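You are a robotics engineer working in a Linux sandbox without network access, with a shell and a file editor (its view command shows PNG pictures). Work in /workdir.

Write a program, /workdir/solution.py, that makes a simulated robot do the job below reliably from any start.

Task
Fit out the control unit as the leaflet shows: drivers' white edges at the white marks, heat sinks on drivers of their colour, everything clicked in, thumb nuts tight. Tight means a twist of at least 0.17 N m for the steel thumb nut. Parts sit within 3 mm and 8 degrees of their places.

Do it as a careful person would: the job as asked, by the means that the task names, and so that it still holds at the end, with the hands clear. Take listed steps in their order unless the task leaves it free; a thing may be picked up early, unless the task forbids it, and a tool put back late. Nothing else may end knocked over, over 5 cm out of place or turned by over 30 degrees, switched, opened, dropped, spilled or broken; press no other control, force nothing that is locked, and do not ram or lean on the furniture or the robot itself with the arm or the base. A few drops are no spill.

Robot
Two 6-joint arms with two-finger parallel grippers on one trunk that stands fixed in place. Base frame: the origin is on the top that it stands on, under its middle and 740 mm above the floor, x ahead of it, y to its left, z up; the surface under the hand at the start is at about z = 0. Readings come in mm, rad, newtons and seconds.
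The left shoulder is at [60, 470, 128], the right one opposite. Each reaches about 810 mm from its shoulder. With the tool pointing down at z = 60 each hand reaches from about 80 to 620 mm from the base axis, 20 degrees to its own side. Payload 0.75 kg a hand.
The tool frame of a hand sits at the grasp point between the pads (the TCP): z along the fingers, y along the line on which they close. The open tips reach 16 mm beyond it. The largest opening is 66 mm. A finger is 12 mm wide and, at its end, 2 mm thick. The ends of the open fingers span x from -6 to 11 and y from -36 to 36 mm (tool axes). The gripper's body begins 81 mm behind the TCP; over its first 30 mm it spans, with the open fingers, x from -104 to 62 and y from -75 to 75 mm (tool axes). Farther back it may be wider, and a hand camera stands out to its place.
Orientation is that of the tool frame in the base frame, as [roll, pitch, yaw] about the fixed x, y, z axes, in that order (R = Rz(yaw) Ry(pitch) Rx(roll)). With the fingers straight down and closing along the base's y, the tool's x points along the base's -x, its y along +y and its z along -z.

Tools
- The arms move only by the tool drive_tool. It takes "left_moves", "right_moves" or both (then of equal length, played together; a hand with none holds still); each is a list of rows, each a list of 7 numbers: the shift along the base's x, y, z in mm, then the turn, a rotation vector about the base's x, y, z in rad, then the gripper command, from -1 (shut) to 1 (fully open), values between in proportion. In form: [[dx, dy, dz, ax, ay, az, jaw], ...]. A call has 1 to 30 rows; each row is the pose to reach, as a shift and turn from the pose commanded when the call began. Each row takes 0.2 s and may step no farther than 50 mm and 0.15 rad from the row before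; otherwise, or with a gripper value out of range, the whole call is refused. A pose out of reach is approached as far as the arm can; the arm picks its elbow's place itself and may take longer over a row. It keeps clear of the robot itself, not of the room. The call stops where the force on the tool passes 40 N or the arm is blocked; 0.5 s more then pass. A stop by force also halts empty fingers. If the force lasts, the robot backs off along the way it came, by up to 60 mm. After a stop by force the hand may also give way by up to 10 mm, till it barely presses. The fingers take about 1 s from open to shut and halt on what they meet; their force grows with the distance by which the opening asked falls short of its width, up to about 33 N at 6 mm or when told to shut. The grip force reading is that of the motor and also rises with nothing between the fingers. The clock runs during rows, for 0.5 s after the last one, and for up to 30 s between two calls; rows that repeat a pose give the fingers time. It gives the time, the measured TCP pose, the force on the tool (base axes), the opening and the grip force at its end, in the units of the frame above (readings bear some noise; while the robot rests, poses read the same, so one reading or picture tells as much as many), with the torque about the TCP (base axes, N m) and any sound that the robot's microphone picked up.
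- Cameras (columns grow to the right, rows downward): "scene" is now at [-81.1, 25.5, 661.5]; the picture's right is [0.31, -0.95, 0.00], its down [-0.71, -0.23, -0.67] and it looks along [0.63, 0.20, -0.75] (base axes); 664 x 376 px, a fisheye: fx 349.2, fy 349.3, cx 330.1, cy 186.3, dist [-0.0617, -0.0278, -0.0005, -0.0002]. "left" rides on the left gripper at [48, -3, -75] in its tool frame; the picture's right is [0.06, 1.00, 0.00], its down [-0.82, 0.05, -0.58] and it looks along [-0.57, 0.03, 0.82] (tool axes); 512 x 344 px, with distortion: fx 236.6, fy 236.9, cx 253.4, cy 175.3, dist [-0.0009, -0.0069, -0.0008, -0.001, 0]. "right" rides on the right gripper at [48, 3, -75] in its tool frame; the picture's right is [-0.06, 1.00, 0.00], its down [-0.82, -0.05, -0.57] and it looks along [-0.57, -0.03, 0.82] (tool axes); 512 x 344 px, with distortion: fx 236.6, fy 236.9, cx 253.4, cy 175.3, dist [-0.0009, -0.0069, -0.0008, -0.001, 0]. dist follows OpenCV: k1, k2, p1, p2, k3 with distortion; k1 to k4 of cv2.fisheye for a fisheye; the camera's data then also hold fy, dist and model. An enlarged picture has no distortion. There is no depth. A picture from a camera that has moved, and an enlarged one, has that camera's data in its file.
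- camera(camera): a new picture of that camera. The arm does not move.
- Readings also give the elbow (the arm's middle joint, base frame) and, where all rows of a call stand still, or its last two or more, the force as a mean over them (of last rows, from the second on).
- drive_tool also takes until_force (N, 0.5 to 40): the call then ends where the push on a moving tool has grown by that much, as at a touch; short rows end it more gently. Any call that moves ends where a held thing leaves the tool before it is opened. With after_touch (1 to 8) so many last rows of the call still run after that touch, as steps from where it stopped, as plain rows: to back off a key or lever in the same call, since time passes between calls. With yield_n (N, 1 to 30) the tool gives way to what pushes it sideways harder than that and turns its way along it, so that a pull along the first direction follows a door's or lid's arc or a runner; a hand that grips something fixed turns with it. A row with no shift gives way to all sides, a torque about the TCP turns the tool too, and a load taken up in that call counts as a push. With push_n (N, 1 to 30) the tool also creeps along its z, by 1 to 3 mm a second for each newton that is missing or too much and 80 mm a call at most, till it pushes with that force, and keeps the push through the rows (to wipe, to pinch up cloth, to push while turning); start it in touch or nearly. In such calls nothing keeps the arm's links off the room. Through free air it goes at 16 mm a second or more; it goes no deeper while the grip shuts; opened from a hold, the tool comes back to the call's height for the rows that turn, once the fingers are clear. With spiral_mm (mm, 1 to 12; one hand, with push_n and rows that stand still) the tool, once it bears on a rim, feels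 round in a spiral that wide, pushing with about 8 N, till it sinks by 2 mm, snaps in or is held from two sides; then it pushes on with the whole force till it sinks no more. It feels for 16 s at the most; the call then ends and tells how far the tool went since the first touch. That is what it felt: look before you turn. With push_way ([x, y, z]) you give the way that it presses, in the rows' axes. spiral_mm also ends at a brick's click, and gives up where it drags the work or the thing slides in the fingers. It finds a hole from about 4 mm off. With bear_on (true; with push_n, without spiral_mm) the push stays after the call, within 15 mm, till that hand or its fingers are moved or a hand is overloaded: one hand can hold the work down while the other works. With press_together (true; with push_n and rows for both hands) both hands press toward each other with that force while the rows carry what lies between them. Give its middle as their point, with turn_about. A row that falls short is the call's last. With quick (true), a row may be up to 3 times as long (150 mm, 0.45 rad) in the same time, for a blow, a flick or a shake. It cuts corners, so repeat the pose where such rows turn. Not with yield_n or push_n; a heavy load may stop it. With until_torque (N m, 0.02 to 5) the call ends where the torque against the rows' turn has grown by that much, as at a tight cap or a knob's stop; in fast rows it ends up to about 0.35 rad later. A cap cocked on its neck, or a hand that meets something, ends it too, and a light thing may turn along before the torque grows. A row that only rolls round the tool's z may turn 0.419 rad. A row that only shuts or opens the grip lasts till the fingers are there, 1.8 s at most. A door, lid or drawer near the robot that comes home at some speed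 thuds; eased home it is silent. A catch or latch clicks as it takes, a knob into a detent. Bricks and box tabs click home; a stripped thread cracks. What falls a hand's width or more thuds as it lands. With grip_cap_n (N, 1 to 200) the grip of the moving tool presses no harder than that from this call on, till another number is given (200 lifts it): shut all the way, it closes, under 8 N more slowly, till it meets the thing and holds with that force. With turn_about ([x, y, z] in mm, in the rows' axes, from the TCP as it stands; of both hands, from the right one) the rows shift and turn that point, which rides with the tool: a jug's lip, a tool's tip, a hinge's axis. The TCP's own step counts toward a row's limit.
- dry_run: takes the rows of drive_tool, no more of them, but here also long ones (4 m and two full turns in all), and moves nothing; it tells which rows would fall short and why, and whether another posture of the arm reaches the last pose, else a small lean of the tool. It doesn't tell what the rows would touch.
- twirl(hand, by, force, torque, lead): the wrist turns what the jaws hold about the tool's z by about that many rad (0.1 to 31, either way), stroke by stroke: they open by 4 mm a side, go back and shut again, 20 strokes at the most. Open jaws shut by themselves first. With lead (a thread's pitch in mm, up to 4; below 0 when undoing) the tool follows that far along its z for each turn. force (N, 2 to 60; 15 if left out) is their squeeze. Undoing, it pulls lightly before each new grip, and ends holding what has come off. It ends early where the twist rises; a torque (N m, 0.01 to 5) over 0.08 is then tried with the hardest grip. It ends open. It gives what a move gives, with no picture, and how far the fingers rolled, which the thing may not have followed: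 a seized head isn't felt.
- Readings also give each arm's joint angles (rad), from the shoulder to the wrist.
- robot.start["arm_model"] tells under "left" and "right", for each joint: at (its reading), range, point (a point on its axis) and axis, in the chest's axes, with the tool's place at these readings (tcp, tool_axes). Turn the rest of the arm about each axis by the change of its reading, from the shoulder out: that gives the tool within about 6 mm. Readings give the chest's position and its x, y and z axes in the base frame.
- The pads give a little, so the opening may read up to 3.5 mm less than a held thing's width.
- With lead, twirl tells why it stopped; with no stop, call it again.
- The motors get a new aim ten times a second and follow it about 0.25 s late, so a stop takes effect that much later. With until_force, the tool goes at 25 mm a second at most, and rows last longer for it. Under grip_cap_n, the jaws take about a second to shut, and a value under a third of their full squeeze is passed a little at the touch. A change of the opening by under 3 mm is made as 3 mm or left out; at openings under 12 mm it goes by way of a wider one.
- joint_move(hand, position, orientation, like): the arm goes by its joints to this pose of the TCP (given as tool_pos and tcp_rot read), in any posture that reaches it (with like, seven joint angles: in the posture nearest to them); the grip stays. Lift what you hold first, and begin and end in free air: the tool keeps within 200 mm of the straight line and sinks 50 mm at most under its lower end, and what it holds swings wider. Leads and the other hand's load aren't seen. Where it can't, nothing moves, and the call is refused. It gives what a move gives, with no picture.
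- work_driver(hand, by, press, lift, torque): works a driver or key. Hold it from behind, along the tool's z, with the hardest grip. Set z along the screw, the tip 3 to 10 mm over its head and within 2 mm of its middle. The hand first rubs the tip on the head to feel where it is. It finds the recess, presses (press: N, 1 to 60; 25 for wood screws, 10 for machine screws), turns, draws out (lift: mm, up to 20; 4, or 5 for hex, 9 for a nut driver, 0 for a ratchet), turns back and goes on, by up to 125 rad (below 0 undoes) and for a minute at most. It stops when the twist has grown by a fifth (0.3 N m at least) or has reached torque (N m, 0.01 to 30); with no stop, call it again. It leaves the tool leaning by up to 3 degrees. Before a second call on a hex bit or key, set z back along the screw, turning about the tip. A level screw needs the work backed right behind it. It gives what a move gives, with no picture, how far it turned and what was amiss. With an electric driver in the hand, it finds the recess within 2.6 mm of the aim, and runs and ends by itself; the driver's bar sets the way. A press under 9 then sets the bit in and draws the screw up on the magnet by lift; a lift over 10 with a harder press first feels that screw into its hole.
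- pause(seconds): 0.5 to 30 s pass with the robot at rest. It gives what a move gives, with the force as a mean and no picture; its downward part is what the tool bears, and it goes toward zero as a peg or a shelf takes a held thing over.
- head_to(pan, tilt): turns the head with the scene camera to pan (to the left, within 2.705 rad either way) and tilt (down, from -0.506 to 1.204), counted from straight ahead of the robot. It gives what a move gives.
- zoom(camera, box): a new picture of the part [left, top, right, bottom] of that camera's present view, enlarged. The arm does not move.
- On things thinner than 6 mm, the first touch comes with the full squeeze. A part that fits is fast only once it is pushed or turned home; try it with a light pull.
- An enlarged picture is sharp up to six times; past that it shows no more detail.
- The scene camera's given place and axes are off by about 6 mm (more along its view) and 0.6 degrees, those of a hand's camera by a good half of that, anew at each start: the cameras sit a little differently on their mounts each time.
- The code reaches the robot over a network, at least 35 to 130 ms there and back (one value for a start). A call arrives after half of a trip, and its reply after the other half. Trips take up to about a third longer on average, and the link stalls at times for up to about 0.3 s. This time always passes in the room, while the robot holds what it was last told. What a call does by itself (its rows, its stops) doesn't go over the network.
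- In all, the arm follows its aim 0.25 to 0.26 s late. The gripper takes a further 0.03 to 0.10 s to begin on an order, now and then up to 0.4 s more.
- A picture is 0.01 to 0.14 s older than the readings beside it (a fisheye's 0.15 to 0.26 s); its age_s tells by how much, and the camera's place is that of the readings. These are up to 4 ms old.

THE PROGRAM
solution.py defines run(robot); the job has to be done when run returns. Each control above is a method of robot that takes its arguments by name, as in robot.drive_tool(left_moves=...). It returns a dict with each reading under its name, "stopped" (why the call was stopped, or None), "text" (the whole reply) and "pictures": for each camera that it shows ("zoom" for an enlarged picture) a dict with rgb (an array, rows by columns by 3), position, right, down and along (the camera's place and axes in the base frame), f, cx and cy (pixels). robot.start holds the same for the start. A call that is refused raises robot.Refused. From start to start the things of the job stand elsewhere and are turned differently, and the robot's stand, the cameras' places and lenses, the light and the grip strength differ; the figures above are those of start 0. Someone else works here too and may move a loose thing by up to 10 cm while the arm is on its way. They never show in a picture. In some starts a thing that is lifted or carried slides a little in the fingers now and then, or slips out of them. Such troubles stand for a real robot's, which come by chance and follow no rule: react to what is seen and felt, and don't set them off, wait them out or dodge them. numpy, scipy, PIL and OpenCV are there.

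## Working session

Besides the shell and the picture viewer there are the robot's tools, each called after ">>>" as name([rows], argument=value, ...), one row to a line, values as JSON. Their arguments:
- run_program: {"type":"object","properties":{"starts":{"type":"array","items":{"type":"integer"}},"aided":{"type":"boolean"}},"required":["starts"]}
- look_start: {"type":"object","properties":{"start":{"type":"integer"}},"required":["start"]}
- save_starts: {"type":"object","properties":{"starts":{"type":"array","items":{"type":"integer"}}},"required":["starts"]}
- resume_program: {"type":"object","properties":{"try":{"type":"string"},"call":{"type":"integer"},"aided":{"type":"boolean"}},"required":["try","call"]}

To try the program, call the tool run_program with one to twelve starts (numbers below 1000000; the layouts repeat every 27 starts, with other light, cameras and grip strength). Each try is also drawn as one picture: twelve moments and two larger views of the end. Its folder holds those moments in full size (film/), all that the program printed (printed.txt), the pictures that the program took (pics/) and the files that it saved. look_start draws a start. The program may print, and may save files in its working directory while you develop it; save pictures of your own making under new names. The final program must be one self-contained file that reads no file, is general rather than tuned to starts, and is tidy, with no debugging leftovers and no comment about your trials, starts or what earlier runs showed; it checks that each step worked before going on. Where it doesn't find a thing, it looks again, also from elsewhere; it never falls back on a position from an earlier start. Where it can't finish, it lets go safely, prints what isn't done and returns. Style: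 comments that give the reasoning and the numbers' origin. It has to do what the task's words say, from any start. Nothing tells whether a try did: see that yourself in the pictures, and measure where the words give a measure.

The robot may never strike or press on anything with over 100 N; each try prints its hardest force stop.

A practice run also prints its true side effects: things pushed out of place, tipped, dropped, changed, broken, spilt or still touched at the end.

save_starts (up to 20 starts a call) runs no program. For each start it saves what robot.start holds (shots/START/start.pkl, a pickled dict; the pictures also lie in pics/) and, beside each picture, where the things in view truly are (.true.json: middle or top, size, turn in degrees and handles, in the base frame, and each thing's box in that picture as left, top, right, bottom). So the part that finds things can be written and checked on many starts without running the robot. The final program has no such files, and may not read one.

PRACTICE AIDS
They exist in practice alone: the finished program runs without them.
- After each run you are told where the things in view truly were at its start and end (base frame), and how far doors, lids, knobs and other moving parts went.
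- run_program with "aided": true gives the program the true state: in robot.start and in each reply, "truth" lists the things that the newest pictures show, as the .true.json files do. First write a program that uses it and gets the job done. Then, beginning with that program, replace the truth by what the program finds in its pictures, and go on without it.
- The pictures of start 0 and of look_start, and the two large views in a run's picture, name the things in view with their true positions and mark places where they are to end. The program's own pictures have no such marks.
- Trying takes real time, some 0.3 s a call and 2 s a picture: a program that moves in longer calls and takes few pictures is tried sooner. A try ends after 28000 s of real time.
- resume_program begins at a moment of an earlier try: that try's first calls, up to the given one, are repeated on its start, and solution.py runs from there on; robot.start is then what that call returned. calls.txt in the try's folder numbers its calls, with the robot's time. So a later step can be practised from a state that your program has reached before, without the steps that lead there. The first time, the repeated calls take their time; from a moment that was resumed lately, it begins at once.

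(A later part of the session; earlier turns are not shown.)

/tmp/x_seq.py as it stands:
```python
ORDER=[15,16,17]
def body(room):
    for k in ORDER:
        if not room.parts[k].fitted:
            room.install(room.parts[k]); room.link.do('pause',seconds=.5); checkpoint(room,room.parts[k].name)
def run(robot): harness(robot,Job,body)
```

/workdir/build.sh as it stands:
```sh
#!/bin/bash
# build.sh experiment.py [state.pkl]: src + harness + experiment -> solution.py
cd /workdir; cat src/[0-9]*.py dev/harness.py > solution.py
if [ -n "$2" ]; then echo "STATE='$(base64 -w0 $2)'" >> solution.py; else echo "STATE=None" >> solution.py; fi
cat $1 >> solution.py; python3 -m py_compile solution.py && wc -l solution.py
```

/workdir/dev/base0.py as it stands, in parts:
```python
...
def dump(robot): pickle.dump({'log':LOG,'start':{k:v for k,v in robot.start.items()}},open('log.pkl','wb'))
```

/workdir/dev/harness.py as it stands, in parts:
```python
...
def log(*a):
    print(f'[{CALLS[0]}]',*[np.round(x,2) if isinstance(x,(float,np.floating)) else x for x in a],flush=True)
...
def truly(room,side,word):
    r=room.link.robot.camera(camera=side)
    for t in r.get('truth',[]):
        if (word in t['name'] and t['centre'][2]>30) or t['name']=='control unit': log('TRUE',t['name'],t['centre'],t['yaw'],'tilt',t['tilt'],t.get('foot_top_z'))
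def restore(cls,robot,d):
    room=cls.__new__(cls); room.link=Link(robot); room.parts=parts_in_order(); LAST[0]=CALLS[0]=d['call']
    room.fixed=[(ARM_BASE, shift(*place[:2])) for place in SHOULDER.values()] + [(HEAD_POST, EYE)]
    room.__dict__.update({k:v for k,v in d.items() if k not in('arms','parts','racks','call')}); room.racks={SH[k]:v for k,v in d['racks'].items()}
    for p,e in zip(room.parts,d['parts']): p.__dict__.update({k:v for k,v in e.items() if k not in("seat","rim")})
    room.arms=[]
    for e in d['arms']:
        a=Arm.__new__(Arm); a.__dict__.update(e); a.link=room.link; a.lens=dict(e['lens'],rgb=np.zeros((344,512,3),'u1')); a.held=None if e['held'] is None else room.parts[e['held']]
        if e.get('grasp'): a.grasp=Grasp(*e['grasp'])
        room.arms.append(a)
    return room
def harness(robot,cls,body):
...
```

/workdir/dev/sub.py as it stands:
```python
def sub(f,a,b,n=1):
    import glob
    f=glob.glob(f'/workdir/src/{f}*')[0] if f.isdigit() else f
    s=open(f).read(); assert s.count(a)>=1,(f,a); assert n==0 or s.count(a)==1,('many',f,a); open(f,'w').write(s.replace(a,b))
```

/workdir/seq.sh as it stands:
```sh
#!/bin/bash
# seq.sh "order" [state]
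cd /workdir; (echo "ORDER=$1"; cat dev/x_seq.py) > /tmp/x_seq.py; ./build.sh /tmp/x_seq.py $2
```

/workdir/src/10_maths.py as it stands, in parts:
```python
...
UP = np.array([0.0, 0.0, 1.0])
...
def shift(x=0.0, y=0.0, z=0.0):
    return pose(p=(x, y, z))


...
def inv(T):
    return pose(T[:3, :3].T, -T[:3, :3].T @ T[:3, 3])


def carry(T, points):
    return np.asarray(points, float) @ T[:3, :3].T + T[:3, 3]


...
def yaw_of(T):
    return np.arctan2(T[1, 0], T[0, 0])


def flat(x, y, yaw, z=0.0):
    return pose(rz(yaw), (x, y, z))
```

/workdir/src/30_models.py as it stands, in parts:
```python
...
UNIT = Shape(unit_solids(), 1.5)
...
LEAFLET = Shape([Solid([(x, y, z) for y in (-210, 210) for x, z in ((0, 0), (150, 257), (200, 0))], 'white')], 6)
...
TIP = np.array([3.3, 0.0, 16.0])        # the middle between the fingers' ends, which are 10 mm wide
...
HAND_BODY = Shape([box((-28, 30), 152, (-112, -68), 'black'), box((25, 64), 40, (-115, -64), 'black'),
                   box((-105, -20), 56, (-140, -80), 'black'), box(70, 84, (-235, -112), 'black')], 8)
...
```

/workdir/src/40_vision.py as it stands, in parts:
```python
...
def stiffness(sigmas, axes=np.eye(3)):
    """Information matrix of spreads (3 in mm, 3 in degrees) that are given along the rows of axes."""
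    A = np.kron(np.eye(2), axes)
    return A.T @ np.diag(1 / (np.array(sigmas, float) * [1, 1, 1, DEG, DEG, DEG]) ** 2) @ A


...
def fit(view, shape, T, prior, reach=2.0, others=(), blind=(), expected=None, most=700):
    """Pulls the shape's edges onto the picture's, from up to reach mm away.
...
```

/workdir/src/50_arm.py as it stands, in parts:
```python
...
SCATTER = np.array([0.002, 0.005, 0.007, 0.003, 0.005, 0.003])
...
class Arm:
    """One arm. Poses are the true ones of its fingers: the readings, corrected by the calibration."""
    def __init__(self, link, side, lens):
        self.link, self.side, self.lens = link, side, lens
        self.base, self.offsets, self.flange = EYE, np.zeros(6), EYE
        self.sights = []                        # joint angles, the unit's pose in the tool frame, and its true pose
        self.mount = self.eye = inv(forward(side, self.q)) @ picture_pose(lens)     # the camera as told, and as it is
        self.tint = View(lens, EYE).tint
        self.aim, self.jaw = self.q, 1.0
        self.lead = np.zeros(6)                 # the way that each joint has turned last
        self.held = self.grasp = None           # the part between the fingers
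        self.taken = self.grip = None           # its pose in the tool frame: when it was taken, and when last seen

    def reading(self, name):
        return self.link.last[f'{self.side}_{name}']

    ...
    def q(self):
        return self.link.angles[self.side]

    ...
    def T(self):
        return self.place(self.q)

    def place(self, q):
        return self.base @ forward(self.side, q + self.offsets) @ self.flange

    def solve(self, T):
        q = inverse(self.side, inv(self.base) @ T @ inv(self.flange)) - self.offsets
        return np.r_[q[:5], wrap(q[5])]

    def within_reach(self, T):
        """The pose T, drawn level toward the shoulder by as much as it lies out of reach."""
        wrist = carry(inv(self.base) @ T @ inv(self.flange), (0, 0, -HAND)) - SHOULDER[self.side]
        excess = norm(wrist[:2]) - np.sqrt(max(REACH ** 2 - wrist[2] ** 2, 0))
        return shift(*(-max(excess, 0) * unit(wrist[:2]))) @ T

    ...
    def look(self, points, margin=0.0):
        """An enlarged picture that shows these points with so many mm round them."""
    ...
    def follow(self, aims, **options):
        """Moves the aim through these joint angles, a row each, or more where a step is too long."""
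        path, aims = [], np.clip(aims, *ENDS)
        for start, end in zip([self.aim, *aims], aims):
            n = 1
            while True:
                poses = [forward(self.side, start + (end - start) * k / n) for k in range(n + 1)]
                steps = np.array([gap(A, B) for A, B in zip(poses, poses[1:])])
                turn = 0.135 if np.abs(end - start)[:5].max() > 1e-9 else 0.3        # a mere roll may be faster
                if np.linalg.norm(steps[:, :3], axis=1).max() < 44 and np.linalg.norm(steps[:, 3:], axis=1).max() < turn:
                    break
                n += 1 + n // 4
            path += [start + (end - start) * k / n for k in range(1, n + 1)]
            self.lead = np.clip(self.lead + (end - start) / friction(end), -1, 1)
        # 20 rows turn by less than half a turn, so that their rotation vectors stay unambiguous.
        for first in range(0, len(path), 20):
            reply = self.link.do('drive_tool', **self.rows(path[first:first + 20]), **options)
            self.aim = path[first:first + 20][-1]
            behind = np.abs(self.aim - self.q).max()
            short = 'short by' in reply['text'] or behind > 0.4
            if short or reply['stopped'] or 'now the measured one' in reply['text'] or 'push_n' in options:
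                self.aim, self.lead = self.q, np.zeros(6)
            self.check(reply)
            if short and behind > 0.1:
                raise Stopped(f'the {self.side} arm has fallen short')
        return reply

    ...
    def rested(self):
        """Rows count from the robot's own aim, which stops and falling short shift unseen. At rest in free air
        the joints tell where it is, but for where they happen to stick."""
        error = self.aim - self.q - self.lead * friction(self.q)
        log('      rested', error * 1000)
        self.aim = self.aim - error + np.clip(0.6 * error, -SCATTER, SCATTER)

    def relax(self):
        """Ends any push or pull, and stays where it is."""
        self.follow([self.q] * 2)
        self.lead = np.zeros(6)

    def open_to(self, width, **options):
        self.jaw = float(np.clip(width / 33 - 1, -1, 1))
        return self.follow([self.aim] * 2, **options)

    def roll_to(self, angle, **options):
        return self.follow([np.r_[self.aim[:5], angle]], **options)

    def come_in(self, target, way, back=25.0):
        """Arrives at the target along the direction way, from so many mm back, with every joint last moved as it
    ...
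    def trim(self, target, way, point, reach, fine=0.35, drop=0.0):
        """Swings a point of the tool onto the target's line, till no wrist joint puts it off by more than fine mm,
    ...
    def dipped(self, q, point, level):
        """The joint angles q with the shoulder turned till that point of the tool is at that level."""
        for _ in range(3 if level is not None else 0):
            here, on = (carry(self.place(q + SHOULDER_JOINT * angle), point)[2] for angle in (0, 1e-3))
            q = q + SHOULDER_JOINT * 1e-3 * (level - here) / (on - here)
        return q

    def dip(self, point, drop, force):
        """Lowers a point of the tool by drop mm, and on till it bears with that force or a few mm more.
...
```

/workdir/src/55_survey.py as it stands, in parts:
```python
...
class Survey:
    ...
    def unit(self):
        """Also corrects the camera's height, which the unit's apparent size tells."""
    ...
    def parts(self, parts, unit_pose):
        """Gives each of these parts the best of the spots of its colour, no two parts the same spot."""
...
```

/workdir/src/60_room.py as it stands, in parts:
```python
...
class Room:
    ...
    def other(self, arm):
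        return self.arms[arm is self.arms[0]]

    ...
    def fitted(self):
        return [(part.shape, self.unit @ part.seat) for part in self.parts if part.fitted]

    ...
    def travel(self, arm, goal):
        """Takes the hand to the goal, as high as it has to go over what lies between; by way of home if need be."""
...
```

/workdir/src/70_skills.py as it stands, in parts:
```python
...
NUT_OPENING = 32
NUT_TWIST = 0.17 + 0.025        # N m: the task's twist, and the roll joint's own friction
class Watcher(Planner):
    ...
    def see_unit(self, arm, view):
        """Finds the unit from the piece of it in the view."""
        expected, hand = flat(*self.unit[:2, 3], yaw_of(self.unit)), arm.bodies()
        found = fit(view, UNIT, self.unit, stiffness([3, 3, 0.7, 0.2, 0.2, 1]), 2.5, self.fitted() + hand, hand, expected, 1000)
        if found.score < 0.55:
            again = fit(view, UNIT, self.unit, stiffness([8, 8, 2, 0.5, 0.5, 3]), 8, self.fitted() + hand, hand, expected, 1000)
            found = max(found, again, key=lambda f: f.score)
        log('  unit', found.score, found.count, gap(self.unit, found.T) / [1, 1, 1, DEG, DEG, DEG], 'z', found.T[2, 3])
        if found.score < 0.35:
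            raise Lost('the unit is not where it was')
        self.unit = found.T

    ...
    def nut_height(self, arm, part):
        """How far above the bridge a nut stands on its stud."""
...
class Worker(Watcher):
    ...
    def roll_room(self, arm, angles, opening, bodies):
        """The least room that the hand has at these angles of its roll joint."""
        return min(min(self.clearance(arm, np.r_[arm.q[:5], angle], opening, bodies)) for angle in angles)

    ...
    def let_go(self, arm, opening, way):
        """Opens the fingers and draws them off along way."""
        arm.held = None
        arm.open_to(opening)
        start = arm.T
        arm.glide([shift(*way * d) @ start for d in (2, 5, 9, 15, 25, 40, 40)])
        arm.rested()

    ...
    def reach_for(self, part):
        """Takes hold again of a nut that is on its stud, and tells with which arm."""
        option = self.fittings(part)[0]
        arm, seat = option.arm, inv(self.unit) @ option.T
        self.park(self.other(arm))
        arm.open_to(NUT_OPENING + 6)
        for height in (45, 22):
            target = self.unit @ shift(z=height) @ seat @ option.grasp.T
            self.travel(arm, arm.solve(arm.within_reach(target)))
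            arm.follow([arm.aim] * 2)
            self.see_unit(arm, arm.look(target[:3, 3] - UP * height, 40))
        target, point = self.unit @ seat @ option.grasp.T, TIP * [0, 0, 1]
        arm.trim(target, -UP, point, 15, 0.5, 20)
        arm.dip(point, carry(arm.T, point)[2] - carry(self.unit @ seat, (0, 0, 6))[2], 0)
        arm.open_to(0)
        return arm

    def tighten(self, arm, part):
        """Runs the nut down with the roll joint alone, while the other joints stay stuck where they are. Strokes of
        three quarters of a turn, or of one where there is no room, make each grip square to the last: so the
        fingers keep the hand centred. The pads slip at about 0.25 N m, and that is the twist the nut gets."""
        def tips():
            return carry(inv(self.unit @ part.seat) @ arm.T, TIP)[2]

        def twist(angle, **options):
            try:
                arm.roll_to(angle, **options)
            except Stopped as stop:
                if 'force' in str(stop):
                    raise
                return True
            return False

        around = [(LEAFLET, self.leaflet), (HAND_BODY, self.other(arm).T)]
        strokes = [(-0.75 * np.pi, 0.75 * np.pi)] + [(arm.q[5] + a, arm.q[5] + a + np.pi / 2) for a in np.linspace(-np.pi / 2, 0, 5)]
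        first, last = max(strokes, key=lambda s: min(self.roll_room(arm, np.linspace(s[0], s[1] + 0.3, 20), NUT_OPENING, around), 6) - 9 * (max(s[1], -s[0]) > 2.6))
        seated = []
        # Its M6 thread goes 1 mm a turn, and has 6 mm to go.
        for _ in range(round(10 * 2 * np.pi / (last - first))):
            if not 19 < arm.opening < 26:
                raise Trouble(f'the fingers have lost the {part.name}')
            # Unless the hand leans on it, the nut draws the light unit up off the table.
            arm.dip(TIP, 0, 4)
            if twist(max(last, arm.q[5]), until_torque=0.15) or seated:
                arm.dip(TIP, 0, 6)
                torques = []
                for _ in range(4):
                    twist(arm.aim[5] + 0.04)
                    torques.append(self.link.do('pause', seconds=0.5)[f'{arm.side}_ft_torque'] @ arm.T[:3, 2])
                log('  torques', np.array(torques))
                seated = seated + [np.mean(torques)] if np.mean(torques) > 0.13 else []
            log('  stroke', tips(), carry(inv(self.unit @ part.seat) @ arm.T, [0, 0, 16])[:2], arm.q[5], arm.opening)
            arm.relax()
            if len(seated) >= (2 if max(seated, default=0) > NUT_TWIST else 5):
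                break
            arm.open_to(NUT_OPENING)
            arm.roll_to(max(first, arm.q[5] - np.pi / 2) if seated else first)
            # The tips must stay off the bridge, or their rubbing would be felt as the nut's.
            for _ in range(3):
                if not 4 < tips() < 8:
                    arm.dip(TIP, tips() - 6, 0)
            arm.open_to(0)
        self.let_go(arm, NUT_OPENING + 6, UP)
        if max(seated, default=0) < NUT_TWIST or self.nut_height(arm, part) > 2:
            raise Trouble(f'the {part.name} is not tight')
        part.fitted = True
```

```bash
cd /workdir && cat > dev/mkstate.py <<'E'
"""mkstate.py base.pkl run call out.pkl : state at a later call of a run, from its dev.pkl"""
import sys,pickle,glob,numpy as np
d=pickle.load(open(sys.argv[1],'rb')); r=pickle.load(open(glob.glob(f'/workdir/runs/{sys.argv[2]}*/dev.pkl')[0],'rb')); call=int(sys.argv[3])
for a in d['arms']:
    m=[m for m in r['moves'] if m[0]<=call and m[1]==a['side']]
    if m: a['aim'],a['lead']=m[-1][2],m[-1][4]
v=[v for v in r['views'] if v['call']<=call]
if v: d['unit']=v[-1]['unit']
d['call']=call; pickle.dump(d,open(sys.argv[4],'wb'))
E
python3 dev/mkstate.py runs/033_start1/state_114.pkl 042 223 /tmp/s223.pkl
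cat > dev/x_twist.py <<'E'
def body(room):
    arm=room.arms[0]; arm.jaw=-1.0; part=room.parts[15]
    def tell(tag):
        r=room.link.robot.camera(camera='left'); t={t['name']:t for t in r['truth']}
        n=[v for k,v in t.items() if 'nut' in k and v['centre'][2]>30][0]; u=t.get('control unit')
        log(tag,'q5 %.3f lag %.0f tq %.2f'%(arm.q[5],(arm.aim[5]-arm.q[5])*1e3,-arm.reading('ft_torque')@arm.T[:3,2]),'nut',n['centre'],n['yaw'],'unit',u and (u['centre'],u['yaw'],u['tilt']),
            'tips',carry(inv(room.unit@part.seat)@arm.T,TIP)[2])
        return n
    print(tell('start'))
    arm.roll_to(-0.6); tell('pre')
    for k in range(12):
        arm.roll_to(arm.aim[5]+0.05); tell('step')
    arm.dip(TIP,0,12); tell('push12')
    for k in range(4):
        arm.roll_to(arm.aim[5]+0.05); tell('step')
def run(robot): harness(robot,Job,body)
E
./build.sh dev/x_twist.py /tmp/s223.pkl
```

```text
2249 solution.py
```

>>> resume_program(try="042_start1", call=223, aided=true)

```text
start 1: the program ran to its end; ended at 414 s after 1 calls; force stops 0; side effects: cu nut0 is still touched; picture: runs/043_start1/film.png
truly, at the start (base frame, mm): control unit middle [314.0, 46.0, 47.0], turned -174.0 degrees; fan bridge middle [384.0, 280.0, 7.0], turned -92.0 degrees; red motor driver middle [166.0, 261.0, 7.0], turned -22.0 degrees; green motor driver middle [180.0, 460.0, 7.0], turned 167.0 degrees; blue motor driver middle [147.0, 182.0, 7.0], turned -118.0 degrees; purple motor driver middle [97.0, 348.0, 7.0], turned 133.0 degrees; red heat sink middle [297.0, 353.0, 7.0], turned 80.0 degrees; green heat sink middle [240.0, 157.0, 7.0], turned -134.0 degrees; blue heat sink middle [221.0, 452.0, 7.0], turned 165.0 degrees; purple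 heat sink middle [308.0, 150.0, 7.0], turned -20.0 degrees; red blade fuse middle [366.0, -286.0, 3.0], turned 149.0 degrees; blue blade fuse middle [340.0, -93.0, 3.0], turned -143.0 degrees; yellow blade fuse middle [186.0, -63.0, 3.0], turned -167.0 degrees; relay middle [217.0, -302.0, 15.0], turned -95.0 degrees; green terminal block middle [127.0, -354.0, 6.0], turned -167.0 degrees; orange terminal block middle [152.0, -196.0, 6.0], turned 56.0 degrees
truly, at the end (base frame, mm): control unit middle [317.0, 45.0, 47.0], turned -176.0 degrees; fan bridge middle [318.0, 23.0, 83.0], turned 4.0 degrees; red motor driver middle [166.0, 261.0, 7.0], turned -22.0 degrees; green motor driver middle [180.0, 460.0, 7.0], turned 167.0 degrees; blue motor driver middle [147.0, 182.0, 7.0], turned -118.0 degrees; purple motor driver middle [97.0, 348.0, 7.0], turned 133.0 degrees; blue heat sink middle [221.0, 452.0, 7.0], turned 165.0 degrees; yellow blade fuse middle [186.0, -63.0, 3.0], turned -167.0 degrees; relay middle [217.0, -302.0, 15.0], turned -95.0 degrees; green terminal block middle [127.0, -354.0, 6.0], turned -167.0 degrees; orange terminal block middle [152.0, -196.0, 6.0], turned 56.0 degrees; steel thumb nut middle [413.0, 30.0, 92.0], turned -122.0 degrees; steel thumb nut middle [438.0, -214.0, 7.0], turned -66.0 degrees; square fan middle [348.0, -383.0, 8.0], turned 45.0 degrees; control unit leaflet middle [597.0, 45.0, 133.0], turned -95.0 degrees; fuse rack middle [225.0, -221.0, 7.0], turned -95.0 degrees
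EXC ['Traceback (most recent call last):', 'File "solution.py", line 2230, in harness', 'File "solution.py", line 2242, in body', 'File "solution.py", line 2238, in tell', 'IndexError: list index out of range']
[224] END real 1.66 cpu 1.07 sim 413.6
```

```bash
cd /workdir && cat > dev/x_twist.py <<'E'
def body(room):
    arm=room.arms[0]; arm.jaw=-1.0; part=room.parts[15]
    def tell(tag):
        r=room.link.robot.camera(camera='scene'); t=r['truth']
        n=[v for v in t if 'nut' in v['name'] and v['centre'][2]>30]; u=[v for v in t if v['name']=='control unit']
        if tag=='start': print(n,u)
        log(tag,'q5 %.3f lag %.0f tq %.2f'%(arm.q[5],(arm.aim[5]-arm.q[5])*1e3,-arm.reading('ft_torque')@arm.T[:3,2]),'nut',[(n['centre'],n['yaw']) for n in n],'unit',[(u['centre'],u['yaw'],u['tilt']) for u in u],
            'tips',carry(inv(room.unit@part.seat)@arm.T,TIP)[2])
    tell('start')
    arm.roll_to(-0.6); tell('pre')
    for k in range(12):
        arm.roll_to(arm.aim[5]+0.05); tell('step')
    arm.dip(TIP,0,12); tell('push12')
    for k in range(4):
        arm.roll_to(arm.aim[5]+0.05); tell('step')
def run(robot): harness(robot,Job,body)
E
./build.sh dev/x_twist.py /tmp/s223.pkl
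```

```text
2249 solution.py
```

>>> resume_program(try="042_start1", call=223, aided=true)

```text
start 1: the program ran to its end; ended at 414 s after 1 calls; force stops 0; side effects: cu nut0 is still touched; picture: runs/044_start1/film.png
truly, at the start (base frame, mm): control unit middle [314.0, 46.0, 47.0], turned -174.0 degrees; fan bridge middle [384.0, 280.0, 7.0], turned -92.0 degrees; red motor driver middle [166.0, 261.0, 7.0], turned -22.0 degrees; green motor driver middle [180.0, 460.0, 7.0], turned 167.0 degrees; blue motor driver middle [147.0, 182.0, 7.0], turned -118.0 degrees; purple motor driver middle [97.0, 348.0, 7.0], turned 133.0 degrees; red heat sink middle [297.0, 353.0, 7.0], turned 80.0 degrees; green heat sink middle [240.0, 157.0, 7.0], turned -134.0 degrees; blue heat sink middle [221.0, 452.0, 7.0], turned 165.0 degrees; purple heat sink middle [308.0, 150.0, 7.0], turned -20.0 degrees; red blade fuse middle [366.0, -286.0, 3.0], turned 149.0 degrees; blue blade fuse middle [340.0, -93.0, 3.0], turned -143.0 degrees; yellow blade fuse middle [186.0, -63.0, 3.0], turned -167.0 degrees; relay middle [217.0, -302.0, 15.0], turned -95.0 degrees; green terminal block middle [127.0, -354.0, 6.0], turned -167.0 degrees; orange terminal block middle [152.0, -196.0, 6.0], turned 56.0 degrees
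truly, at the end (base frame, mm): control unit middle [317.0, 45.0, 47.0], turned -176.0 degrees; fan bridge middle [318.0, 23.0, 83.0], turned 4.0 degrees; red motor driver middle [166.0, 261.0, 7.0], turned -22.0 degrees; green motor driver middle [180.0, 460.0, 7.0], turned 167.0 degrees; blue motor driver middle [147.0, 182.0, 7.0], turned -118.0 degrees; purple motor driver middle [97.0, 348.0, 7.0], turned 133.0 degrees; blue heat sink middle [221.0, 452.0, 7.0], turned 165.0 degrees; yellow blade fuse middle [186.0, -63.0, 3.0], turned -167.0 degrees; relay middle [217.0, -302.0, 15.0], turned -95.0 degrees; green terminal block middle [127.0, -354.0, 6.0], turned -167.0 degrees; orange terminal block middle [152.0, -196.0, 6.0], turned 56.0 degrees; steel thumb nut middle [413.0, 30.0, 92.0], turned -122.0 degrees; steel thumb nut middle [438.0, -214.0, 7.0], turned -66.0 degrees; square fan middle [348.0, -383.0, 8.0], turned 45.0 degrees; control unit leaflet middle [597.0, 45.0, 133.0], turned -95.0 degrees; fuse rack middle [225.0, -221.0, 7.0], turned -95.0 degrees
[{'name': 'steel thumb nut', 'centre': [413.0, 30.0, 92.0], 'size': [24.0, 24.0, 13.0], 'yaw': -122.0, 'tilt': 0, 'foot_top_z': [85.0, 98.0]}] [{'name': 'control unit', 'centre': [317.0, 45.0, 47.0], 'size': [210.0, 130.0, 94.0], 'yaw': -176.0, 'tilt': 0, 'foot_top_z': [0.0, 94.0]}]
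EXC ['Traceback (most recent call last):', 'File "solution.py", line 2230, in harness', 'File "solution.py", line 2242, in body', 'File "solution.py", line 2240, in tell', "TypeError: bad operand type for unary -: 'list'"]
[224] END real 1.9 cpu 1.02 sim 413.6
```

```bash
cd /workdir && sed -i "s/-arm.reading('ft_torque')@arm.T\[:3,2\]/-(arm.reading('ft_torque')@arm.T[:3,2])/; /if tag=='start'/d" dev/x_twist.py && ./build.sh dev/x_twist.py /tmp/s223.pkl
```

```text
2248 solution.py
```

>>> resume_program(try="042_start1", call=223, aided=true)

```text
start 1: the program ran to its end; ended at 431 s after 37 calls; force stops 0; side effects: cu nut0 is still touched; picture: runs/045_start1/film.png
truly, at the start (base frame, mm): control unit middle [314.0, 46.0, 47.0], turned -174.0 degrees; fan bridge middle [384.0, 280.0, 7.0], turned -92.0 degrees; red motor driver middle [166.0, 261.0, 7.0], turned -22.0 degrees; green motor driver middle [180.0, 460.0, 7.0], turned 167.0 degrees; blue motor driver middle [147.0, 182.0, 7.0], turned -118.0 degrees; purple motor driver middle [97.0, 348.0, 7.0], turned 133.0 degrees; red heat sink middle [297.0, 353.0, 7.0], turned 80.0 degrees; green heat sink middle [240.0, 157.0, 7.0], turned -134.0 degrees; blue heat sink middle [221.0, 452.0, 7.0], turned 165.0 degrees; purple heat sink middle [308.0, 150.0, 7.0], turned -20.0 degrees; red blade fuse middle [366.0, -286.0, 3.0], turned 149.0 degrees; blue blade fuse middle [340.0, -93.0, 3.0], turned -143.0 degrees; yellow blade fuse middle [186.0, -63.0, 3.0], turned -167.0 degrees; relay middle [217.0, -302.0, 15.0], turned -95.0 degrees; green terminal block middle [127.0, -354.0, 6.0], turned -167.0 degrees; orange terminal block middle [152.0, -196.0, 6.0],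 turned 56.0 degrees
truly, at the end (base frame, mm): control unit middle [318.0, 45.0, 47.0], turned -177.0 degrees; fan bridge middle [319.0, 23.0, 83.0], turned 3.0 degrees; red motor driver middle [166.0, 261.0, 7.0], turned -22.0 degrees; green motor driver middle [180.0, 460.0, 7.0], turned 167.0 degrees; blue motor driver middle [147.0, 182.0, 7.0], turned -118.0 degrees; purple motor driver middle [97.0, 348.0, 7.0], turned 133.0 degrees; blue heat sink middle [221.0, 452.0, 7.0], turned 165.0 degrees; yellow blade fuse middle [186.0, -63.0, 3.0], turned -167.0 degrees; relay middle [217.0, -302.0, 15.0], turned -95.0 degrees; green terminal block middle [127.0, -354.0, 6.0], turned -167.0 degrees; orange terminal block middle [152.0, -196.0, 6.0], turned 56.0 degrees; steel thumb nut middle [414.0, 29.0, 91.0], turned 116.0 degrees; steel thumb nut middle [438.0, -214.0, 7.0], turned -66.0 degrees; square fan middle [348.0, -383.0, 8.0], turned 45.0 degrees; control unit leaflet middle [597.0, 45.0, 133.0], turned -95.0 degrees; fuse rack middle [225.0, -221.0, 7.0], turned -95.0 degrees
[224] start q5 -2.341 lag -0 tq 0.00 nut [([413.0, 30.0, 92.0], -122.0)] unit [([317.0, 45.0, 47.0], -176.0, 0)] tips 8.2
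[226] pre q5 -0.608 lag 8 tq 0.06 nut [([414.0, 30.0, 92.0], 138.0)] unit [([318.0, 45.0, 47.0], -176.0, 0)] tips 7.19
[228] step q5 -0.560 lag 10 tq 0.08 nut [([414.0, 30.0, 92.0], 135.0)] unit [([318.0, 45.0, 47.0], -176.0, 0)] tips 7.17
[230] step q5 -0.510 lag 10 tq 0.10 nut [([414.0, 30.0, 92.0], 132.0)] unit [([318.0, 45.0, 47.0], -176.0, 0)] tips 7.17
[232] step q5 -0.463 lag 13 tq 0.14 nut [([414.0, 30.0, 92.0], 130.0)] unit [([318.0, 45.0, 47.0], -176.0, 0)] tips 7.16
[234] step q5 -0.414 lag 14 tq 0.15 nut [([414.0, 29.0, 92.0], 127.0)] unit [([318.0, 45.0, 47.0], -177.0, 0)] tips 6.95
[236] step q5 -0.365 lag 15 tq 0.24 nut [([414.0, 29.0, 91.0], 124.0)] unit [([318.0, 45.0, 47.0], -177.0, 0)] tips 6.94
[238] step q5 -0.318 lag 18 tq 0.23 nut [([414.0, 29.0, 91.0], 124.0)] unit [([318.0, 45.0, 47.0], -177.0, 0)] tips 6.54
[240] step q5 -0.269 lag 19 tq 0.20 nut [([414.0, 29.0, 91.0], 122.0)] unit [([318.0, 45.0, 47.0], -177.0, 0)] tips 6.53
[242] step q5 -0.215 lag 15 tq 0.21 nut [([414.0, 29.0, 91.0], 122.0)] unit [([318.0, 45.0, 47.0], -177.0, 0)] tips 6.43
[244] step q5 -0.169 lag 19 tq 0.26 nut [([414.0, 29.0, 91.0], 122.0)] unit [([318.0, 45.0, 47.0], -177.0, 0)] tips 6.53
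[246] step q5 -0.122 lag 22 tq 0.23 nut [([414.0, 29.0, 91.0], 121.0)] unit [([318.0, 45.0, 47.0], -177.0, 0)] tips 6.44
[248] step q5 -0.070 lag 20 tq 0.28 nut [([414.0, 29.0, 91.0], 119.0)] unit [([318.0, 45.0, 47.0], -177.0, 0)] tips 6.44
[250] step q5 -0.022 lag 22 tq 0.32 nut [([414.0, 29.0, 91.0], 117.0)] unit [([318.0, 45.0, 47.0], -177.0, 0)] tips 6.33
[252] push12 q5 -0.022 lag -1 tq 0.04 nut [([414.0, 29.0, 91.0], 117.0)] unit [([318.0, 45.0, 47.0], -177.0, 0)] tips 6.43
[254] step q5 0.003 lag 25 tq 0.31 nut [([414.0, 29.0, 91.0], 117.0)] unit [([318.0, 45.0, 47.0], -177.0, 0)] tips 6.23
[256] step q5 0.058 lag 20 tq 0.22 nut [([414.0, 29.0, 91.0], 117.0)] unit [([318.0, 45.0, 47.0], -177.0, 0)] tips 6.02
[258] step q5 0.106 lag 22 tq 0.29 nut [([414.0, 29.0, 91.0], 116.0)] unit [([318.0, 45.0, 47.0], -177.0, 0)] tips 5.61
[260] step q5 0.155 lag 23 tq 0.26 nut [([414.0, 29.0, 91.0], 116.0)] unit [([318.0, 45.0, 47.0], -177.0, 0)] tips 5.31
[260] END real 41.1 cpu 1.16 sim 430.8
```

```bash
cd /workdir && python3 - <<'E'
import pickle,numpy as np
np.set_printoptions(precision=1,suppress=True,linewidth=200)
d=pickle.load(open('/workdir/runs/042_start1/dev.pkl','rb'))
for m in d['moves']:
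    if 240<=m[0]<=243 or 272<=m[0]<=308: print(m[0],m[1][0],(m[2]-m[3])*1000, m[3]*1000, m[5])
E
```

```text
240 l [ -2.6   4.2 -16.    3.1  16.7   8.4] [ -857.5   753.9   833.5   -31.1  1505.7 -2396.6] [4.0, -4.7, 2.0]
241 l [ -3.9   2.2 -59.9   9.   40.3  10.6] [ -854.8   726.8   781.8   -37.   1580.4 -2399.8] [-1.7, 0.5, -4.4]
242 r [-4.3 -0.3  0.9  0.  -0.6 -4.3] [  14.4 -379.7 1848.9  -56.  1716.8 1911.4] [-1.0, 0.0, -0.5]
272 l [-0.5 14.5 21.3  0.  -1.2  4.5] [-895.1  995.5  356.6   -3.  1796.9 -909.2] [-1.4, 0.6, 2.9]
273 l [-0.7 21.3  6.8 -1.   8.5  4.3] [-895.   988.6  371.1   -2.  1787.3 -909. ] [-0.3, 1.3, 6.4]
274 l [-0.3 35.1 -6.1  1.   3.2  1.7] [-894.7  985.7  377.2   -3.  1784.1 -910.7] [2.3, -1.4, 16.7]
276 l [  0.3  24.8  24.2  -2.  -14.3   9.3] [-895.  1017.1  317.9   -3.  1812.  -810. ] [-6.8, 8.2, 7.9]
277 l [  0.5  27.4  18.6  -3.  -11.4  42.5] [-895.2 1014.5  323.5   -2.  1809.1 -803.2] [-4.6, 4.8, 8.1]
279 l [  0.7  46.4 -15.2  -3.   10.4  38.7] [-895.4  995.4  357.3   -2.  1787.3 -759.4] [5.7, -8.1, 17.4]
281 l [  0.8  46.8 -23.1  -3.   12.9  40.8] [-895.5  995.1  365.2   -2.  1784.7 -721.5] [4.6, -7.0, 15.6]
283 l [ 0.3 29.9 17.1 -3.  -7.3 40.3] [-895. 1012.  325.   -2. 1805. -681.] [3.5, -5.1, 16.0]
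285 l [  0.1  -8.1  16.4  -2.  -11.3  16.1] [-895.3 1010.   335.7   -0.  1805.3 -695.3] [-4.4, 5.5, -4.6]
286 l [-0.3 -5.8 11.4 -4.  -9.6 20.7] [-894.9 1007.7  340.7    2.  1803.6 -699.9] [0.6, -2.5, 0.8]
287 l [ -6.   15.2 -45.9  10.   25.7   8.1] [ -889.2   986.7   398.    -12.   1768.3 -2364.3] [9.1, -9.8, 4.3]
288 l [ -2.5   0.9 -50.8   9.   29.3  19.5] [ -886.7   952.3   448.7   -21.   1739.  -2383.8] [9.1, -12.1, 0.2]
289 l [ -3.    7.1 -61.    9.   35.4  19. ] [ -886.2   946.1   459.    -21.   1732.9 -2383.2] [11.9, -15.1, 0.7]
290 l [ -4.2  44.2 -23.4  10.   15.4   1.8] [ -882.1   934.1   482.4   -31.   1717.5 -2385. ] [3.1, -4.3, 11.4]
292 l [-0.3 41.7 -9.9 -0.   5.8 13.6] [ -882.3   937.1   479.3   -30.   1720.6 -2308.2] [-1.6, 1.7, 14.7]
293 l [ -0.7  42.  -11.3   1.    6.8  44.2] [ -882.    936.7   480.7   -31.   1719.6 -2298.9] [4.6, -5.6, 18.7]
295 l [-0.1 39.8 -7.1  1.   5.8 48.8] [ -882.5   938.9   476.5   -31.   1720.6 -2263.4] [-7.8, 7.1, 7.6]
297 l [-0.  36.6 -0.7  1.   1.7 56.9] [ -882.7   942.2   470.2   -31.   1724.7 -2231.6] [-7.8, 8.4, 6.8]
299 l [ -0.4  43.1 -14.4   3.   11.9  47.5] [ -882.3   935.7   483.8   -33.   1714.5 -2182.2] [6.8, -7.5, 17.3]
301 l [  0.5  13.3 -26.4   0.   19.1  12.6] [ -882.9   923.3   508.5   -33.   1696.2 -2189.9] [9.0, -11.4, 5.3]
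302 l [  0.3  16.9 -32.7   0.   20.8  12.3] [ -882.7   919.6   514.9   -33.   1694.5 -2189.7] [-5.7, 7.6, -2.9]
303 l [ 0.6 10.5  0.5  0.  -1.  18.9] [ -883.    926.1   481.6   -33.   1716.3 -2375.1] [-2.7, 2.4, 0.2]
304 l [-0.2 21.2 -6.6  0.   4.8 26.9] [ -882.8   936.2   488.2   -33.   1711.6 -2402. ] [-4.2, 5.9, 0.0]
305 l [  0.5 -25.   -4.1  -0.   -1.7  26.3] [ -883.4   932.3   492.3   -33.   1713.3 -2428.3] [-0.8, 2.1, -4.0]
306 l [  0.1 -29.8   6.8   0.   -3.1  22.2] [ -883.4   934.9   485.6   -33.   1716.5 -2450.5] [11.5, -14.0, 1.1]
307 l [ -1.2 -25.3  -1.    0.    4.1  24.8] [ -882.1   930.4   493.3   -33.   1709.3 -2453.1] [11.9, -15.0, -0.9]
308 l [ -0.4  22.9  18.2   0.  -12.   11.8] [ -881.7   939.6   475.1   -33.   1721.2 -2464.9] [-12.3, 16.4, 6.0]
```

```bash
cd /workdir && cat > /tmp/e.py <<'E'
exec(open('dev/sub.py').read())
s=open('src/70_skills.py').read()
i=s.index("    def tighten(self, arm, part):")
s=s[:i]+'''    def tighten(self, arm, part):
        """Runs the nut down with the roll joint alone, while the other joints stay stuck where they are. Strokes of
        three quarters of a turn, or of one where there is no room, make each grip square to the last: so the
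        fingers keep the hand centred. The pads slip at about 0.25 N m, and that is the twist the nut gets."""
        def tips():
            return carry(inv(self.unit @ part.seat) @ arm.T, TIP)[2]

        def twist(angle, **options):
            return -arm.T[:3, 2] @ arm.roll_to(angle, **options)[f'{arm.side}_ft_torque']

        opening, around = NUT_OPENING + 6, [(LEAFLET, self.leaflet), (HAND_BODY, self.other(arm).T)]
        strokes = [(-0.7 * np.pi, 0.8 * np.pi - 0.3)] + [(arm.q[5] + a, arm.q[5] + a + np.pi / 2) for a in np.linspace(-np.pi / 2, 0, 5)]
        first, last = max(strokes, key=lambda s: min(self.roll_room(arm, np.linspace(s[0], s[1] + 0.6, 20), opening, around), 6)
                          - 9 * (s[0] < -2.8 or s[1] > 2.3))
        twists = []
        # Its M6 thread goes 1 mm a turn and has 6 mm to go.
        for _ in range(round(9 * 2 * np.pi / (last - first))):
            if arm.adrift or not 19 < arm.opening < 26:
                break
            # Unless the hand leans on it, the nut draws the light unit up off the table or turns it.
            arm.dip(TIP, 0, 4)
            try:
                twist(max(last, arm.q[5]), until_torque=0.15)
            except Stopped as stop:
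                if 'torque' not in str(stop):
                    raise
                arm.dip(TIP, 0, 5)
                twists = [twist(arm.aim[5] + 0.1) for _ in range(6)][2:]
                log('  twists', np.array(twists), tips())
                break
            log('  stroke', tips(), carry(inv(self.unit @ part.seat) @ arm.T, [0, 0, 16])[:2], arm.q[5], arm.opening)
            arm.relax()
            arm.open_to(opening)
            arm.roll_to(first)
            # The tips go back to the middle of the nut's rim, clear of the bridge.
            for _ in range(3):
                if not 4 < tips() < 8.5:
                    arm.dip(TIP, tips() - 6.5, 0)
            arm.open_to(0)
        arm.relax()
        self.let_go(arm, opening, UP)
        part.fitted = self.nut_height(arm, part) < 2 and bool(twists) and np.mean(twists) > NUT_TWIST
'''
open('src/70_skills.py','w').write(s)
sub('70',"strokes = [(-0.7 * np.pi, 0.8 * np.pi - 0.3)]","strokes = [(-2.5, 1.5 * np.pi - 2.5)]")
sub('50',"""                self.aim, self.lead = self.q, np.zeros(6)
            self.check""","""                self.aim, self.lead, self.adrift = self.q, np.zeros(6), True
            self.check""")
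sub('50',"""        self.aim = self.aim - error + np.clip(0.6 * error, -SCATTER, SCATTER)""","""        self.aim, self.adrift = self.aim - error + np.clip(0.6 * error, -SCATTER, SCATTER), False""")
sub('50',"""        self.lead = np.zeros(6)                 # the way that each joint has turned last
""","""        self.lead = np.zeros(6)                 # the way that each joint has turned last
        self.adrift = False                     # whether the robot has shifted the aim since the last rest
""")
sub('dev/harness.py',"a=Arm.__new__(Arm); a.__dict__.update(e)","a=Arm.__new__(Arm); a.adrift=False; a.__dict__.update(e)")
E
python3 /tmp/e.py; cat dev/x_seq.py; cat > dev/x_twist.py <<'E'
def body(room):
    arm=room.arms[0]; arm.jaw=-1.0; part=room.parts[15]; part.on_stud=True; part.T=None
    def air():
        for a in (2.2,-2.5,2.2):
            q=arm.q; arm.roll_to(a); log('air',(arm.q-q)*1e3)
    room.tighten(arm,part); log('fitted',part.fitted); truly(room,'scene','nut')
    air()
    arm=room.reach_for(part); arm.open_to(40); air()
def run(robot): harness(robot,Job,body)
E
./build.sh dev/x_twist.py /tmp/s223.pkl
```

```text
def body(room):
    for k in ORDER:
        if not room.parts[k].fitted:
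            room.install(room.parts[k]); room.link.do('pause',seconds=.5); checkpoint(room,room.parts[k].name)
def run(robot): harness(robot,Job,body)
2236 solution.py
```

>>> resume_program(try="042_start1", call=223, aided=true)

```text
start 1: the program ran to its end; ended at 471 s after 34 calls; force stops 0; side effects: none; picture: runs/046_start1/film.png
truly, at the start (base frame, mm): control unit middle [314.0, 46.0, 47.0], turned -174.0 degrees; fan bridge middle [384.0, 280.0, 7.0], turned -92.0 degrees; red motor driver middle [166.0, 261.0, 7.0], turned -22.0 degrees; green motor driver middle [180.0, 460.0, 7.0], turned 167.0 degrees; blue motor driver middle [147.0, 182.0, 7.0], turned -118.0 degrees; purple motor driver middle [97.0, 348.0, 7.0], turned 133.0 degrees; red heat sink middle [297.0, 353.0, 7.0], turned 80.0 degrees; green heat sink middle [240.0, 157.0, 7.0], turned -134.0 degrees; blue heat sink middle [221.0, 452.0, 7.0], turned 165.0 degrees; purple heat sink middle [308.0, 150.0, 7.0], turned -20.0 degrees; red blade fuse middle [366.0, -286.0, 3.0], turned 149.0 degrees; blue blade fuse middle [340.0, -93.0, 3.0], turned -143.0 degrees; yellow blade fuse middle [186.0, -63.0, 3.0], turned -167.0 degrees; relay middle [217.0, -302.0, 15.0], turned -95.0 degrees; green terminal block middle [127.0, -354.0, 6.0], turned -167.0 degrees; orange terminal block middle [152.0, -196.0, 6.0], turned 56.0 degrees
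truly, at the end (base frame, mm): control unit middle [319.0, 46.0, 47.0], turned -178.0 degrees; fan bridge middle [319.0, 23.0, 83.0], turned 2.0 degrees; red motor driver middle [166.0, 261.0, 7.0], turned -22.0 degrees; green motor driver middle [180.0, 460.0, 7.0], turned 167.0 degrees; blue motor driver middle [147.0, 182.0, 7.0], turned -118.0 degrees; purple motor driver middle [97.0, 348.0, 7.0], turned 133.0 degrees; blue heat sink middle [221.0, 452.0, 7.0], turned 165.0 degrees; yellow blade fuse middle [186.0, -63.0, 3.0], turned -167.0 degrees; relay middle [217.0, -302.0, 15.0], turned -95.0 degrees; green terminal block middle [127.0, -354.0, 6.0], turned -167.0 degrees; orange terminal block middle [152.0, -196.0, 6.0], turned 56.0 degrees; steel thumb nut middle [415.0, 27.0, 91.0], turned 113.0 degrees; steel thumb nut middle [438.0, -214.0, 7.0], turned -66.0 degrees; square fan middle [348.0, -383.0, 8.0], turned 45.0 degrees; control unit leaflet middle [597.0, 45.0, 133.0], turned -95.0 degrees; fuse rack middle [225.0, -221.0, 7.0], turned -95.0 degrees
[225] STOPPED drive_tool stopped in row 11 (left hand): the torque grew by the amount asked; the commanded pose is now the measured one
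[232]   twists [0.29 0.38 0.22 0.34] 4.96
[235]       rested [  0.18  12.3  -38.78  -0.21  18.42  16.14]
[236]   unit 0.39 371 [-4.83  0.34  0.01  0.34  0.1  -3.03] z -0.24
[236]   nut height 0.63 [ 0.29 -0.44  2.21  0.    0.    0.  ]
[236] fitted False
[237] TRUE control unit [318.0, 47.0, 47.0] -177.0 tilt 0 [0.0, 94.0]
[237] TRUE steel thumb nut [414.0, 29.0, 91.0] 114.0 tilt 0 [85.0, 98.0]
[238] air [  -0.26   32.24  -62.53    0.01   38.29 1858.79]
[239] air [    0.07    -2.6     14.96    -0.01   -11.36 -4683.98]
[240] air [  -0.53    3.02   -5.12   -0.01    4.09 4681.45]
[241]   travel left 1 30 27.8
[245]   unit 0.59 346 [ 0.35 -1.4   0.   -0.32  0.05 -0.17] z -0.24
[245]   travel left 1 6 30
[248]   unit 0.63 371 [-0.83  0.53  0.21  0.01  0.02 -0.14] z -0.03
[248]     trim [-1.41 -4.72  7.91]
[249]     trim [ -1.72 -20.2    7.86]
[250]     trim [-1.46 -5.29  8.25]
[251]     trim [ -1.9  -16.74   8.41]
[252]     trim [-1.67 12.05  8.14]
[257] TEXT ['of reach, approached as far as the arm can: row 6 (row 6: the arm is stretched; short by 2.0 mm and 0.227 rad)']
EXC ['File "solution.py", line 2224, in harness', 'File "solution.py", line 2235, in body', 'File "solution.py", line 2232, in air', 'File "solution.py", line 975, in roll_to', 'File "solution.py", line 2184, in follow', 'File "solution.py", line 946, in follow', '<run_path>.Stopped: the left arm has fallen short']
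[257] END real 45.6 cpu 1.69 sim 471.2
```

```bash
cd /workdir && cat > /tmp/e.py <<'E'
exec(open('dev/sub.py').read())
sub('70','''        for height in (45, 22):
            target = self.unit @ shift(z=height) @ seat @ option.grasp.T
            self.travel(arm, arm.solve(arm.within_reach(target)))
            arm.follow([arm.aim] * 2)
            self.see_unit(arm, arm.look(target[:3, 3] - UP * height, 40))
        target, point = self.unit @ seat @ option.grasp.T, TIP * [0, 0, 1]
        arm.trim(target, -UP, point, 15, 0.5, 20)
        arm.dip(point, carry(arm.T, point)[2] - carry(self.unit @ seat, (0, 0, 6))[2], 0)
''','''        point, level = TIP * [0, 0, 1], carry(option.T, (0, 0, 6.5))[2]
        for height in (45, 20):
            target = self.unit @ seat @ option.grasp.T
            above = arm.dipped(arm.solve(target), point, level + height)
            if height > 20:
                self.travel(arm, above)
            arm.come_in(arm.place(above), -UP)
            self.see_unit(arm, arm.look(target[:3, 3], 45))
        arm.trim(self.unit @ seat @ option.grasp.T, -UP, point, 15, 0.7, carry(arm.T, point)[2] - level)
        arm.dip(point, carry(arm.T, point)[2] - level, 0)
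''')
sub('70','''            again = fit(view, UNIT, self.unit, stiffness([8, 8, 2, 0.5, 0.5, 3]), 8, self.fitted() + hand, hand, expected, 1000)
            found = max(found, again, key=lambda f: f.score)
''','''            again = fit(view, UNIT, self.unit, stiffness([8, 8, 2, 0.5, 0.5, 3]), 8, self.fitted() + hand, hand, expected, 1000)
            self.unit = max(found, again, key=lambda f: f.score).T
            found = fit(view, UNIT, self.unit, stiffness([3, 3, 0.7, 0.2, 0.2, 1]), 2.5, self.fitted() + hand, hand, flat(*self.unit[:2, 3], yaw_of(self.unit)), 1000)
''')
sub('70',"self.nut_height(arm, part) < 2 and","self.nut_height(arm, part) < 2.5 and")
E
python3 /tmp/e.py; ./seq.sh "[15,16,17]" runs/033_start1/state_114.pkl
```

```text
2236 solution.py
```

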